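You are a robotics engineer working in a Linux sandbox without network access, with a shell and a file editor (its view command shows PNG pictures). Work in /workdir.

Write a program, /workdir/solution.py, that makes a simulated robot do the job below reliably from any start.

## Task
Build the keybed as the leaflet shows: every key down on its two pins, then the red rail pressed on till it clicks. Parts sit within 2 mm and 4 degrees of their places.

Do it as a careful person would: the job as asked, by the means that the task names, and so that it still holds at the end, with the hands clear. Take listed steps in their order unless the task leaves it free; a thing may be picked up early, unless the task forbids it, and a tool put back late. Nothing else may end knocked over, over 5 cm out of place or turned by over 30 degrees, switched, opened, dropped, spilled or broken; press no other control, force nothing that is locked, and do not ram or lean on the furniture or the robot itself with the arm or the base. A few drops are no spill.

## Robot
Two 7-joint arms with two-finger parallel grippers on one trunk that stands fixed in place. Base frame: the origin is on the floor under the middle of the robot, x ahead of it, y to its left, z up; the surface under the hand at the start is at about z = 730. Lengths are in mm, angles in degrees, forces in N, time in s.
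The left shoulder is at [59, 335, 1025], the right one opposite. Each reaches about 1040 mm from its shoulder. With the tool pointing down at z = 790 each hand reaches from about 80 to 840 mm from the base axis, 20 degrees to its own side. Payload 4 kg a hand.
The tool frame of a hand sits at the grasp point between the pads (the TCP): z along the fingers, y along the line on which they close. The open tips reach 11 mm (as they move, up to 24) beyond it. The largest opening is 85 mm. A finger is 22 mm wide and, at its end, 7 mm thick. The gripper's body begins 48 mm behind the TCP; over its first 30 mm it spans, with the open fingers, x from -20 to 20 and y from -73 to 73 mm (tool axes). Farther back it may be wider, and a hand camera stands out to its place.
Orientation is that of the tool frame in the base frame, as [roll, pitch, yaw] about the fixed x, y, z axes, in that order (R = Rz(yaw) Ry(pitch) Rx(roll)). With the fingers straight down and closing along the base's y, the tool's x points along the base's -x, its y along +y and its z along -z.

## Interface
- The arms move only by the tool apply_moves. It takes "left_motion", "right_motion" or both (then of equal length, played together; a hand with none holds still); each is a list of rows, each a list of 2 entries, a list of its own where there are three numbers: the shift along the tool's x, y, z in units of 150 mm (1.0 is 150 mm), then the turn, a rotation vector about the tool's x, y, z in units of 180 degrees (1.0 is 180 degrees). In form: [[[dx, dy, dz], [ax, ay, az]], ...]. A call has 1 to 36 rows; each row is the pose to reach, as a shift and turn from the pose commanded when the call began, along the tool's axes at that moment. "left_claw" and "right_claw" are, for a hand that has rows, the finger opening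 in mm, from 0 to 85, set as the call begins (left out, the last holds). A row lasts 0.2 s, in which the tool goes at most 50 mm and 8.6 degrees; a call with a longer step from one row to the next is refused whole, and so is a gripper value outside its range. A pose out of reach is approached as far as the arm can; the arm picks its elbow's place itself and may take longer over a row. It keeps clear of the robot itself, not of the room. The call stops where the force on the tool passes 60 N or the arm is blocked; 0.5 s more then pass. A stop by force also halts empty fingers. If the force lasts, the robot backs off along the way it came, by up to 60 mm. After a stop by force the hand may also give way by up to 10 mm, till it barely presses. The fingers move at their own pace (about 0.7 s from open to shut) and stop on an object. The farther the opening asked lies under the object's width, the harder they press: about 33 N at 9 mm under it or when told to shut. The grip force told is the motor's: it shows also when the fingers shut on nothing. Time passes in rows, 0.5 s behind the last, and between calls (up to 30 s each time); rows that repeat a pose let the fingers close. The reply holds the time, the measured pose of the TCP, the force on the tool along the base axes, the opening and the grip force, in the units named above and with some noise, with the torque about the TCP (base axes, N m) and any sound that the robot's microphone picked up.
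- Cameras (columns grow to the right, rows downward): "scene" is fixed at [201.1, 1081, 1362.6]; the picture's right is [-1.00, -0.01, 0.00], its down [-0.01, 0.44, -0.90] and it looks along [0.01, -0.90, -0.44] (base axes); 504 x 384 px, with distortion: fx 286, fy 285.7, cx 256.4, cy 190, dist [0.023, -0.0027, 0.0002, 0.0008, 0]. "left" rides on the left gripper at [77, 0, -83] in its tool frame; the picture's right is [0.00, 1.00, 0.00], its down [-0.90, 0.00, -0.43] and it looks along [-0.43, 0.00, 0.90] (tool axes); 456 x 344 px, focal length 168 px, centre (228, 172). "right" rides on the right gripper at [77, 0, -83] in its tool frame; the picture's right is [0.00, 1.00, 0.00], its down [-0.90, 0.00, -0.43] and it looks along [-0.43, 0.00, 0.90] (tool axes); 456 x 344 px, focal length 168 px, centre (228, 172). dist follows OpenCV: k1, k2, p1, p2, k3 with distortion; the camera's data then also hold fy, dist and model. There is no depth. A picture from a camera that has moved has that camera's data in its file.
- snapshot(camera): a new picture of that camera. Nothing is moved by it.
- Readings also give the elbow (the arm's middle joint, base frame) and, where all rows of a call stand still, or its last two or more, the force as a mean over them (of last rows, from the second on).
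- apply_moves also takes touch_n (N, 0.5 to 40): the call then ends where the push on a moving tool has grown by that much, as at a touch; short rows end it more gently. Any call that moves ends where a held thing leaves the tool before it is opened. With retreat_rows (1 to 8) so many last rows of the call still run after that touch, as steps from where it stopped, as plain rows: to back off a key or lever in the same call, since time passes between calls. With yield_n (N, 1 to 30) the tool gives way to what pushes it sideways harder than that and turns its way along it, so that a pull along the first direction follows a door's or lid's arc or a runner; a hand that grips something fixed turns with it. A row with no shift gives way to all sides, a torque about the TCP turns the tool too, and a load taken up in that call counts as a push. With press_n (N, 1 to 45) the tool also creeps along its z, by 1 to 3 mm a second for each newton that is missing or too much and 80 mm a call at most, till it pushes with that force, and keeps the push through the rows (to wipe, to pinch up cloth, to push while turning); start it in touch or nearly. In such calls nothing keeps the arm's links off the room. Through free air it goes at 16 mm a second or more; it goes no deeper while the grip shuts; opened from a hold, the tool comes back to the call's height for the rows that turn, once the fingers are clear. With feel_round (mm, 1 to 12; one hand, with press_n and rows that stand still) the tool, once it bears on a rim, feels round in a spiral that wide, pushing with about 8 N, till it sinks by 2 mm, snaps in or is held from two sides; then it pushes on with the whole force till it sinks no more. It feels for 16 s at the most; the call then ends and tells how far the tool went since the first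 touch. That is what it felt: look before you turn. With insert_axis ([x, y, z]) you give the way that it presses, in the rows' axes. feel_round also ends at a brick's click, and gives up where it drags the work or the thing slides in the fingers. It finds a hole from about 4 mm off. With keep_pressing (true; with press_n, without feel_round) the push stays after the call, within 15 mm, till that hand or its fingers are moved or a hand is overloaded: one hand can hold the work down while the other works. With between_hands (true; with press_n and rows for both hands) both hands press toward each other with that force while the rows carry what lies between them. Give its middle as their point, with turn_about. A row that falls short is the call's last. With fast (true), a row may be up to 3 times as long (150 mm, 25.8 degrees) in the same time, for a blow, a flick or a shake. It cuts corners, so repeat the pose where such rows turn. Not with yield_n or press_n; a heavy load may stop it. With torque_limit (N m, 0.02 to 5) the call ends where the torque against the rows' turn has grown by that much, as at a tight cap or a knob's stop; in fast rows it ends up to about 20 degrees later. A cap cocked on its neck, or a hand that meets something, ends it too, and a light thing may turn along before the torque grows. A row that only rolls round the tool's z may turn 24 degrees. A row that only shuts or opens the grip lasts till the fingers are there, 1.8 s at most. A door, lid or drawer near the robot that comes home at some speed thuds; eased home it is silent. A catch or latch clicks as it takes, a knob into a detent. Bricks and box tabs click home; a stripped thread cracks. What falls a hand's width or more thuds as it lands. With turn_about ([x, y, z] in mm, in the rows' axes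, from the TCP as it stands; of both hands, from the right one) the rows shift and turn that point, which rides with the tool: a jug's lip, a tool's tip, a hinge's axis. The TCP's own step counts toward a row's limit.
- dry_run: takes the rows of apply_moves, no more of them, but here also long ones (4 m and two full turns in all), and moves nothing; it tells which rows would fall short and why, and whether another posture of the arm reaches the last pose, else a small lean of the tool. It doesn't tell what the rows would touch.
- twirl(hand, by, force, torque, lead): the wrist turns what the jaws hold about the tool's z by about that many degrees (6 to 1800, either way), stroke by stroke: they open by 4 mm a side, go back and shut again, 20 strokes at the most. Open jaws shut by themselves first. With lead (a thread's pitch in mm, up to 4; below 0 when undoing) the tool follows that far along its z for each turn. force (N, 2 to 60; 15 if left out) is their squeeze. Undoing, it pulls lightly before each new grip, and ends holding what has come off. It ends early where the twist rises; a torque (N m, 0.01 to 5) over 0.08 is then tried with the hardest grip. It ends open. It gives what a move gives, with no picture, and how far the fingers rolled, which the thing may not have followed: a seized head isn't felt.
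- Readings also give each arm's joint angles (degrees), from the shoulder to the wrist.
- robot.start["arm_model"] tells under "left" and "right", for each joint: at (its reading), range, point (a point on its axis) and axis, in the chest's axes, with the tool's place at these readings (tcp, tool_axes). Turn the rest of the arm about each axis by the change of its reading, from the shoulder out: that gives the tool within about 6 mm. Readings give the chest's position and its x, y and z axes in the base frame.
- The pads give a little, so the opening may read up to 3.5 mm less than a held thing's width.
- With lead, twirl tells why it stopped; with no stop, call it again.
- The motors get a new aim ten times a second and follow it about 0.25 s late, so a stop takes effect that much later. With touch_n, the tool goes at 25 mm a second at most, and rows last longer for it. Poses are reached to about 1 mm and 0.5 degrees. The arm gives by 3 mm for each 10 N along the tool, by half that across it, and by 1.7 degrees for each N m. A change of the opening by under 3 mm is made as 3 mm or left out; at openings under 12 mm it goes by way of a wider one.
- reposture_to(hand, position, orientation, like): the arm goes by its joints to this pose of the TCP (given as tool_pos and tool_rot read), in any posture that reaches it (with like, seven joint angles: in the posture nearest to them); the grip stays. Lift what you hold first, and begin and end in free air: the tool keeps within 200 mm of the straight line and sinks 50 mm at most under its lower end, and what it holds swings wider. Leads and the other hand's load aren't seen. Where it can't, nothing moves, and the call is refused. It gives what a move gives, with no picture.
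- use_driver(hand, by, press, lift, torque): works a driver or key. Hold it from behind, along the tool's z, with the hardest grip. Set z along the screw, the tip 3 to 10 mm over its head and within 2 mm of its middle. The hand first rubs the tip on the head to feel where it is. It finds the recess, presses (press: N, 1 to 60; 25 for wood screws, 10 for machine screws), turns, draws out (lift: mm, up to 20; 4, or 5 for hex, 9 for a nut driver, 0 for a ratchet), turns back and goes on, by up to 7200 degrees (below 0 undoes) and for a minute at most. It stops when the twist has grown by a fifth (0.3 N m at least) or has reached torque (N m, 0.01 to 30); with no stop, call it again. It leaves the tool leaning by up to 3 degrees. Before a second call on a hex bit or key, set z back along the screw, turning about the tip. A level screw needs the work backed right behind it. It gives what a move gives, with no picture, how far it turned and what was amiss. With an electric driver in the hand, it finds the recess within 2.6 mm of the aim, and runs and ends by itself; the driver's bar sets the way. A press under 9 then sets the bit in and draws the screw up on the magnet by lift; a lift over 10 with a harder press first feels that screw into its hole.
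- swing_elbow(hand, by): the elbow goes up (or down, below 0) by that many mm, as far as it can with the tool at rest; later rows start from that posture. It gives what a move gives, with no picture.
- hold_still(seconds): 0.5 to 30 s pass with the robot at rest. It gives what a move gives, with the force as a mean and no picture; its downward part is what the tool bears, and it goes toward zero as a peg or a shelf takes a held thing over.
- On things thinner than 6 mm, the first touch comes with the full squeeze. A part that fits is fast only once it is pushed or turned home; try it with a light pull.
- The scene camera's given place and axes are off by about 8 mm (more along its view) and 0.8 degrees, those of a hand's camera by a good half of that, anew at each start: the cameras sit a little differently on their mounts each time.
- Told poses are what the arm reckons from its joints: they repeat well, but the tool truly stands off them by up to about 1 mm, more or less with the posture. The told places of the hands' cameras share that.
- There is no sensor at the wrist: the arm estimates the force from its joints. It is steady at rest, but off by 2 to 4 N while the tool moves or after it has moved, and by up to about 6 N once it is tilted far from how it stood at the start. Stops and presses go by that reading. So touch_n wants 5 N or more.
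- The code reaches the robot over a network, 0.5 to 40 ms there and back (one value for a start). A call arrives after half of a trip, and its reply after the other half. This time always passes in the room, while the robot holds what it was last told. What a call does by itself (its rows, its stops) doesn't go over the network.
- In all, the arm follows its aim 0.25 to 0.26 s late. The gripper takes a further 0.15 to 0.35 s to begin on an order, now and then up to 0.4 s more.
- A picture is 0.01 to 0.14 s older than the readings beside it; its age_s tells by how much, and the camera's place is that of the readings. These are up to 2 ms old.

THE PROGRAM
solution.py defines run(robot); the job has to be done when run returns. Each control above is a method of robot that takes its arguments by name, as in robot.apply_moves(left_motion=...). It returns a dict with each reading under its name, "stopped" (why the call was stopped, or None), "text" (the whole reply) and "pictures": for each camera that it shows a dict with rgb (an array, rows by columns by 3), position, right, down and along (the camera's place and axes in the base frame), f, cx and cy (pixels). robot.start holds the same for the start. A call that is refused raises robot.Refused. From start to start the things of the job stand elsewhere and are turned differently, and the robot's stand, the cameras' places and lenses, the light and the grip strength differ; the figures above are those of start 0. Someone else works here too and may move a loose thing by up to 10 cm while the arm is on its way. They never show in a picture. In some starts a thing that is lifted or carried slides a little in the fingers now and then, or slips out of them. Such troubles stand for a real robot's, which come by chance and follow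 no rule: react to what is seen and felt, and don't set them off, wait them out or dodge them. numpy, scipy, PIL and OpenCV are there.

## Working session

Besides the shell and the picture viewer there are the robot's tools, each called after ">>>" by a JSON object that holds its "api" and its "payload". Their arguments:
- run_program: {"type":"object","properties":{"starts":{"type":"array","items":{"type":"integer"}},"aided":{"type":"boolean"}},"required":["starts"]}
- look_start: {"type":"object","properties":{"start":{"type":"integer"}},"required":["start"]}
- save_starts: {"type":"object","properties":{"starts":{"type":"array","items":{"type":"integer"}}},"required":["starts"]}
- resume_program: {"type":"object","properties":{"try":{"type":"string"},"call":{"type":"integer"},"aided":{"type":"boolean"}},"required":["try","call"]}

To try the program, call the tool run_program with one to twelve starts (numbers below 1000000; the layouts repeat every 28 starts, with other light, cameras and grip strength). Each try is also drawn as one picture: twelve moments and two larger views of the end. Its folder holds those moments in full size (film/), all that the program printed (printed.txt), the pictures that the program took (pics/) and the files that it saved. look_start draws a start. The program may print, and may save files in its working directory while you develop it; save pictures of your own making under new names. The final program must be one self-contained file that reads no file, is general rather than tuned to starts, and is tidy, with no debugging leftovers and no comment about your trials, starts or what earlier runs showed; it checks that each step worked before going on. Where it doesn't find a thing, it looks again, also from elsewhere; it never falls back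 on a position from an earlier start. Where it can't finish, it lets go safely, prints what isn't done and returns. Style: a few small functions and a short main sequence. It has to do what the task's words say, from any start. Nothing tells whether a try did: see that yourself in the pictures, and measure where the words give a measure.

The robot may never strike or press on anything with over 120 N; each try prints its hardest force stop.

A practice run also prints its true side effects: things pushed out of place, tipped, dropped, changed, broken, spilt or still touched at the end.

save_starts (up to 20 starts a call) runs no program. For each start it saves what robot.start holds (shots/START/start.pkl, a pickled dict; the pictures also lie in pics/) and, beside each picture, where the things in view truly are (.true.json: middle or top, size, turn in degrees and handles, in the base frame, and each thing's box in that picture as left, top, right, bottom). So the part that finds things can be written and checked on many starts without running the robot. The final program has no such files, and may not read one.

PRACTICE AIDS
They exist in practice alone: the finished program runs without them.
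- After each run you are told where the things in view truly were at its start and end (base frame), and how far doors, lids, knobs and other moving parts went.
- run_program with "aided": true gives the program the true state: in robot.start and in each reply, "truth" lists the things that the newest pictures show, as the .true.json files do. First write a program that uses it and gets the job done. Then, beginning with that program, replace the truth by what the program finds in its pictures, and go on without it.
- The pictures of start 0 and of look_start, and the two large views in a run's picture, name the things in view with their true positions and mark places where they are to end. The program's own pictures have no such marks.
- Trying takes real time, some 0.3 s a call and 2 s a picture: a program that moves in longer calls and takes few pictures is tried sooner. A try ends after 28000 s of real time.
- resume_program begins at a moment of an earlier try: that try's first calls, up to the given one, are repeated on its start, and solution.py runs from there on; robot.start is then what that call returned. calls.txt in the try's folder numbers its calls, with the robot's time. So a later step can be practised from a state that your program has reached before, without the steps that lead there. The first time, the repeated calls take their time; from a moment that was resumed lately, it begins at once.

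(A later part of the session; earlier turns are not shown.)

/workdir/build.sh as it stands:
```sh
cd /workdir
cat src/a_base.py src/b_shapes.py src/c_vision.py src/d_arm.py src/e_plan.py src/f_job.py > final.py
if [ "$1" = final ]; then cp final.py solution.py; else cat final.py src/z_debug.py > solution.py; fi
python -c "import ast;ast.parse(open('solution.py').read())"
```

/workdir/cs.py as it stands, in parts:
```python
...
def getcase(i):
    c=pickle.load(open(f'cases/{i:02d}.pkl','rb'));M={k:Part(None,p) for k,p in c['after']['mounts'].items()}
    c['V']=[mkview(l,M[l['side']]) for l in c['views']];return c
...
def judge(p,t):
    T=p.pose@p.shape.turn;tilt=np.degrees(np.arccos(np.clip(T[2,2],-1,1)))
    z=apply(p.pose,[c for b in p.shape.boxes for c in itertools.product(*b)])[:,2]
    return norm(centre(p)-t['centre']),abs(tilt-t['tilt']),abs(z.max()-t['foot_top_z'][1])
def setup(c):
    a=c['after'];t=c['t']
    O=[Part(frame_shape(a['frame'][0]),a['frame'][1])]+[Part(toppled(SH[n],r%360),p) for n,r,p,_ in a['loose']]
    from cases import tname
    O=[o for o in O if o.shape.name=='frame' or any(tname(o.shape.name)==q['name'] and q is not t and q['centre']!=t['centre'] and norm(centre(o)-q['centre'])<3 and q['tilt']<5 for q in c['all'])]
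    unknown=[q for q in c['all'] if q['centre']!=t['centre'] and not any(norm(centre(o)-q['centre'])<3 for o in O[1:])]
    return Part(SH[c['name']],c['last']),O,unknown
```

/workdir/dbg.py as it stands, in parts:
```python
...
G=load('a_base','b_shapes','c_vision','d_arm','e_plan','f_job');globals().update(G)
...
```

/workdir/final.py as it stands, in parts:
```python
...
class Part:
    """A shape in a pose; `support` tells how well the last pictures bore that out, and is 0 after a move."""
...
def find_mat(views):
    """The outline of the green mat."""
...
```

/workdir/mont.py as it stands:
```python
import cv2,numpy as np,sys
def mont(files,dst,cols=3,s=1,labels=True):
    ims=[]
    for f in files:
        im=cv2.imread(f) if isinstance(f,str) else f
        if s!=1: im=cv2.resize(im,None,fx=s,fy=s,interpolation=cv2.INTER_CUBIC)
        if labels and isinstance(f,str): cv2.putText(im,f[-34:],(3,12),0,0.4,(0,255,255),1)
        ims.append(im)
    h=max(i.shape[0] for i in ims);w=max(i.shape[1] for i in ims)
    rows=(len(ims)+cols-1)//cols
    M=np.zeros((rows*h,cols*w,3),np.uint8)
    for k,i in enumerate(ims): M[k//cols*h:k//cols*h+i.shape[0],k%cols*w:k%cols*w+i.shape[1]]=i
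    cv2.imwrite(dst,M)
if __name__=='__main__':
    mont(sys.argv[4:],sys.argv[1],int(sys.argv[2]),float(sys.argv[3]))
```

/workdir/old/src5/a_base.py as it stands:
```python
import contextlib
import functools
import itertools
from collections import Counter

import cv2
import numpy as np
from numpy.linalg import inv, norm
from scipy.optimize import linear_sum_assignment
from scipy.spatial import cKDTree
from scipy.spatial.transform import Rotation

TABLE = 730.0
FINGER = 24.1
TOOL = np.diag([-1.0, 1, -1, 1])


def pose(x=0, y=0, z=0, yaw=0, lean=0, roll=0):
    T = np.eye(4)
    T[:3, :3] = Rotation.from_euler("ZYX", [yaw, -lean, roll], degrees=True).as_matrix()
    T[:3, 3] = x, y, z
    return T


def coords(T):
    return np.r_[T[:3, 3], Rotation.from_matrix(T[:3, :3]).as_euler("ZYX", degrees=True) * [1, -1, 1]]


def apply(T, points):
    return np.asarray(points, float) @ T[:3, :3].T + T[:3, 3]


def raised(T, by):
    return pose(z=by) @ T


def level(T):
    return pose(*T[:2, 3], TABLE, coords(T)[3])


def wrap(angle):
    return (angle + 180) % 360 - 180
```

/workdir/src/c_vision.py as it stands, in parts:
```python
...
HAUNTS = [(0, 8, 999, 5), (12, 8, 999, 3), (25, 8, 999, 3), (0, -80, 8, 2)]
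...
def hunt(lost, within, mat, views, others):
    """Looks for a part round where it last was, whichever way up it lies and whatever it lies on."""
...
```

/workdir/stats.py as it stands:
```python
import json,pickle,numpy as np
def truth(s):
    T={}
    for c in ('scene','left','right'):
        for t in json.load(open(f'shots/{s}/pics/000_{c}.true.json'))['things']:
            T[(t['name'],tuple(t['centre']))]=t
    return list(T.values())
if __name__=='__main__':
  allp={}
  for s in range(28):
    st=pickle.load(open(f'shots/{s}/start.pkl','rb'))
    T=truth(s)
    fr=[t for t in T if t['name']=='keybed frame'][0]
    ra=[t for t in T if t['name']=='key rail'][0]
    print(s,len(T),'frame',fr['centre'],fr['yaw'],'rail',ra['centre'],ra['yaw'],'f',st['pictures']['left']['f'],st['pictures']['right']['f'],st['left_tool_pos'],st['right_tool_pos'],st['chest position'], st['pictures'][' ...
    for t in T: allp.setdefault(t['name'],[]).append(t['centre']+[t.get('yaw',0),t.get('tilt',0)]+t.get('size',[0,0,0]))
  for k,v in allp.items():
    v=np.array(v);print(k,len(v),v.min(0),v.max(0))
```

```bash
cd /workdir && cat t27.py; cat harness.py | head -30
```

```text
from cs import *
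ims=[]
for i,rs in ((40,(0,1,2,3)),(32,(0,1))):
    c=getcase(i);F=pickle.load(open(f'cases/h{i:02d}.pkl','rb'));r,T,s=max(F,key=lambda f:f[2]);print(r,coords(T).round(),s)
    for k in rs: ims.append(closeup(c,apply(T,[70,-9*(r==90)+9*(r==270),12]),rank=k,size=330))
mont(ims,'v/a.png',3)
import pickle,sys,time,glob,numpy as np,cv2
from stats import truth
from mont import mont
def load(*names):
    G={}
    exec(compile(''.join(open(f'src/{n}.py').read() for n in names),'core','exec'),G)
    return G
NM={'low c':'C3','high c':'C4'}
def true_parts(G,things):
    out=[]
    for t in things:
        n=t['name'];yaw=t.get('yaw',0)+90
        if n=='keybed frame': sh=G['FRAME']
        elif n=='key rail': sh=G['RAIL'];yaw-=90
        elif n=='black piano key': sh=G['BLACK']
        elif n.endswith('piano key'): k=n[:-10];k=NM.get(k,k.upper());sh=[w for w in G['WHITES'] if w.name==k+' key'][0]
        else: continue
        out.append(G['Part'](sh,G['pose'](*t['centre'][:2],730,yaw)))
    return out
def views_of(G,f,sel=None):
    L=pickle.load(open(f,'rb'));arms={};V=[]
    for l in (L if sel is None else L[sel]):
        if l['side'] not in arms:
            a=G['Arm'].__new__(G['Arm']);a.eye=l['eye'];a.side=l['side'];a.sign=1 if a.side=='left' else -1;arms[l['side']]=a
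        a=arms[l['side']];a.hand=l['hand'];a.opening=l['opening'];V.append(G['View'](a,l['pic']))
    return V,arms
def drawv(G,v,parts,others=(),s=2,mask=True):
    im=v.image.copy()
    if mask: im[...,2]+=40*(1-v.free)
    im=cv2.resize(np.clip(im*1.3,0,255).astype('u1')[...,::-1],None,fx=s,fy=s,interpolation=cv2.INTER_CUBIC)
```

```bash
cd /workdir && cat > t40.py <<'E'
from cs import *
for i in range(int(sys.argv[1]),50,2):
    c=getcase(i);lost,O,unk=setup(c)
    mat=c['after'].get('mat')
    if mat is None: mat=find_mat(c['V'])
    out=[]
    for H in (HAUNTS,HAUNTS[:3]):
        G['HAUNTS']=H
        r=hunt(Part(lost.shape,lost.pose),110,mat,c['V'],O)
        j=judge(r,c['t']);out.append((np.round(j,0).tolist(),round(r.support,2)))
        if j[0]<4: break
    print(i,c['name'],len(unk),*out,flush=True)
E
(python t40.py 0 > a0.txt 2>&1 & python t40.py 1 > a1.txt 2>&1; wait); cat a0.txt a1.txt
```

```text
Still running in the background as job /tmp/bash_jobs.1000/25d8733920f8 (pid 9572).
```

```bash
cd /workdir && sort -n a0.txt a1.txt
```

```text
0 black key 1 ([1.0, 0.0, 0.0], np.float64(0.54))
1 black key 1 ([0.0, 0.0, 0.0], np.float64(0.56))
2 black key 2 ([0.0, 0.0, 0.0], np.float64(0.53))
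3 G key 2 ([0.0, 0.0, 0.0], np.float64(0.7))
4 black key 3 ([0.0, 0.0, 0.0], np.float64(0.52))
5 D key 4 ([1.0, 0.0, 0.0], np.float64(0.71))
6 E key 5 ([229.0, 149.0, 12.0], np.float64(0.48)) ([229.0, 149.0, 12.0], np.float64(0.48))
7 rail 6 ([1.0, 0.0, 0.0], np.float64(0.59))
8 black key 3 ([1.0, 0.0, 0.0], np.float64(0.47))
9 G key 3 ([1.0, 0.0, 0.0], np.float64(0.69))
10 black key 3 ([1.0, 1.0, 2.0], np.float64(0.41))
11 black key 4 ([0.0, 0.0, 0.0], np.float64(0.45))
12 black key 5 ([127.0, 0.0, 15.0], np.float64(0.46)) ([127.0, 0.0, 15.0], np.float64(0.46))
13 F key 6 ([1.0, 0.0, 0.0], np.float64(0.7))
14 G key 7 ([1.0, 1.0, 1.0], np.float64(0.58))
15 rail 8 ([1.0, 2.0, 0.0], np.float64(0.63))
16 black key 1 ([1.0, 0.0, 1.0], np.float64(0.47))
17 black key 2 ([1.0, 1.0, 1.0], np.float64(0.48))
18 black key 3 ([1.0, 0.0, 0.0], np.float64(0.46))
19 black key 4 ([104.0, 5.0, 1.0], np.float64(0.47)) ([104.0, 5.0, 1.0], np.float64(0.47))
20 A key 5 ([1.0, 0.0, 0.0], np.float64(0.57))
21 E key 5 ([1.0, 0.0, 0.0], np.float64(0.63))
22 G key 6 ([1.0, 1.0, 1.0], np.float64(0.52))
23 rail 7 ([1.0, 0.0, 1.0], np.float64(0.62))
24 C3 key 0 ([1.0, 0.0, 0.0], np.float64(0.64))
25 B key 2 ([0.0, 1.0, 8.0], np.float64(0.55))
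26 black key 3 ([1.0, 0.0, 0.0], np.float64(0.55))
27 G key 3 ([1.0, 0.0, 0.0], np.float64(0.69))
28 black key 3 ([0.0, 0.0, 0.0], np.float64(0.45))
29 G key 4 ([1.0, 0.0, 3.0], np.float64(0.67))
30 black key 5 ([149.0, 0.0, 0.0], np.float64(0.47)) ([149.0, 0.0, 0.0], np.float64(0.47))
31 black key 6 ([1.0, 0.0, 0.0], np.float64(0.49))
32 rail 7 ([1.0, 0.0, 0.0], np.float64(0.7))
33 black key 1 ([0.0, 1.0, 1.0], np.float64(0.45))
34 F key 2 ([1.0, 3.0, 5.0], np.float64(0.53))
35 black key 3 ([1.0, 1.0, 0.0], np.float64(0.39))
36 black key 4 ([0.0, 0.0, 0.0], np.float64(0.47))
37 black key 4 ([0.0, 0.0, 0.0], np.float64(0.46))
38 C4 key 4 ([0.0, 0.0, 0.0], np.float64(0.57))
39 E key 5 ([86.0, 7.0, 17.0], np.float64(0.62)) ([86.0, 7.0, 17.0], np.float64(0.62))
40 rail 6 ([2.0, 6.0, 1.0], np.float64(0.41))
41 black key 5 ([57.0, 9.0, 3.0], np.float64(0.39)) ([57.0, 9.0, 3.0], np.float64(0.39))
42 black key 6 ([2.0, 0.0, 0.0], np.float64(0.49))
43 black key 7 ([2.0, 1.0, 1.0], np.float64(0.45))
44 black key 8 ([1.0, 0.0, 0.0], np.float64(0.41))
45 A key 9 ([1.0, 0.0, 2.0], np.float64(0.5))
46 rail 10 ([1.0, 1.0, 1.0], np.float64(0.52))
47 C4 key 7 ([1.0, 1.0, 1.0], np.float64(0.61))
48 black key 10 ([1.0, 0.0, 0.0], np.float64(0.5))
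49 black key 11 ([1.0, 0.0, 0.0], np.float64(0.4))
```

```bash
cd /workdir && sh build.sh final && cp solution.py old/clean_033.py && awk 'length>120' solution.py; grep -n -i "debug\|pickle\|open(\|truth\|_log\|print" solution.py; wc solution.py; python -m pyflakes solution.py 2>&1 | head; python -c "
import solution; print('ok')"; ls runs | sed 's/.*start//' | sort -n | uniq | tail -30 | tr '\n' ' '; python -c "print([(n,n%28) for n in range(420,448)])"
```

```text
128:        self.footprint = np.vstack([grid[distance(self.boxes, grid) < 0], self.edges[:, 0]])
129:        self.radius, self.top = norm(self.footprint[:, :2], axis=1).max(), self.boxes[0, 2, 1]
426:    points = apply(inv(other.pose) @ part.pose, part.shape.footprint)
785:    bench.wall = max(bench.wall, *(apply(part.pose, part.shape.footprint)[:, 0].max() for part in bench.parts))
838:    taken = cKDTree(np.vstack([apply(other.pose, other.shape.footprint)[:, :2] for other in others]))
842:    points = part.shape.footprint[::9, :2] @ places[:, :2, :2].transpose(0, 2, 1) + places[:, None, :2, 3]
929:    points = np.vstack([CORNERS, apply(inv(grip), part.shape.footprint)])
1170:            print("Trying again:", mishap)
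1183:        print("Not done:", ", ".join(shape.name for shape in bench.missing))
 1186  7344 57426 solution.py
python3.13: No module named pyflakes
ok
106 107 108 109 111 136 281 282 283 285 286 287 288 291 293 296 299 300 308 310 311 312 317 318 320 322 329 330 332 334 [(420, 0), (421, 1), (422, 2), (423, 3), (424, 4), (425, 5), (426, 6), (427, 7), (428, 8), (429, 9), (430, 10), (431, 11), (432, 12), (433, 13), (434, 14), (435, 15), (436, 16), (437, 17), (438, 18), (439, 19), (440, 20), (441, 21), (442, 22), (443, 23), (444, 24), (445, 25), (446, 26), (447, 27)]
```

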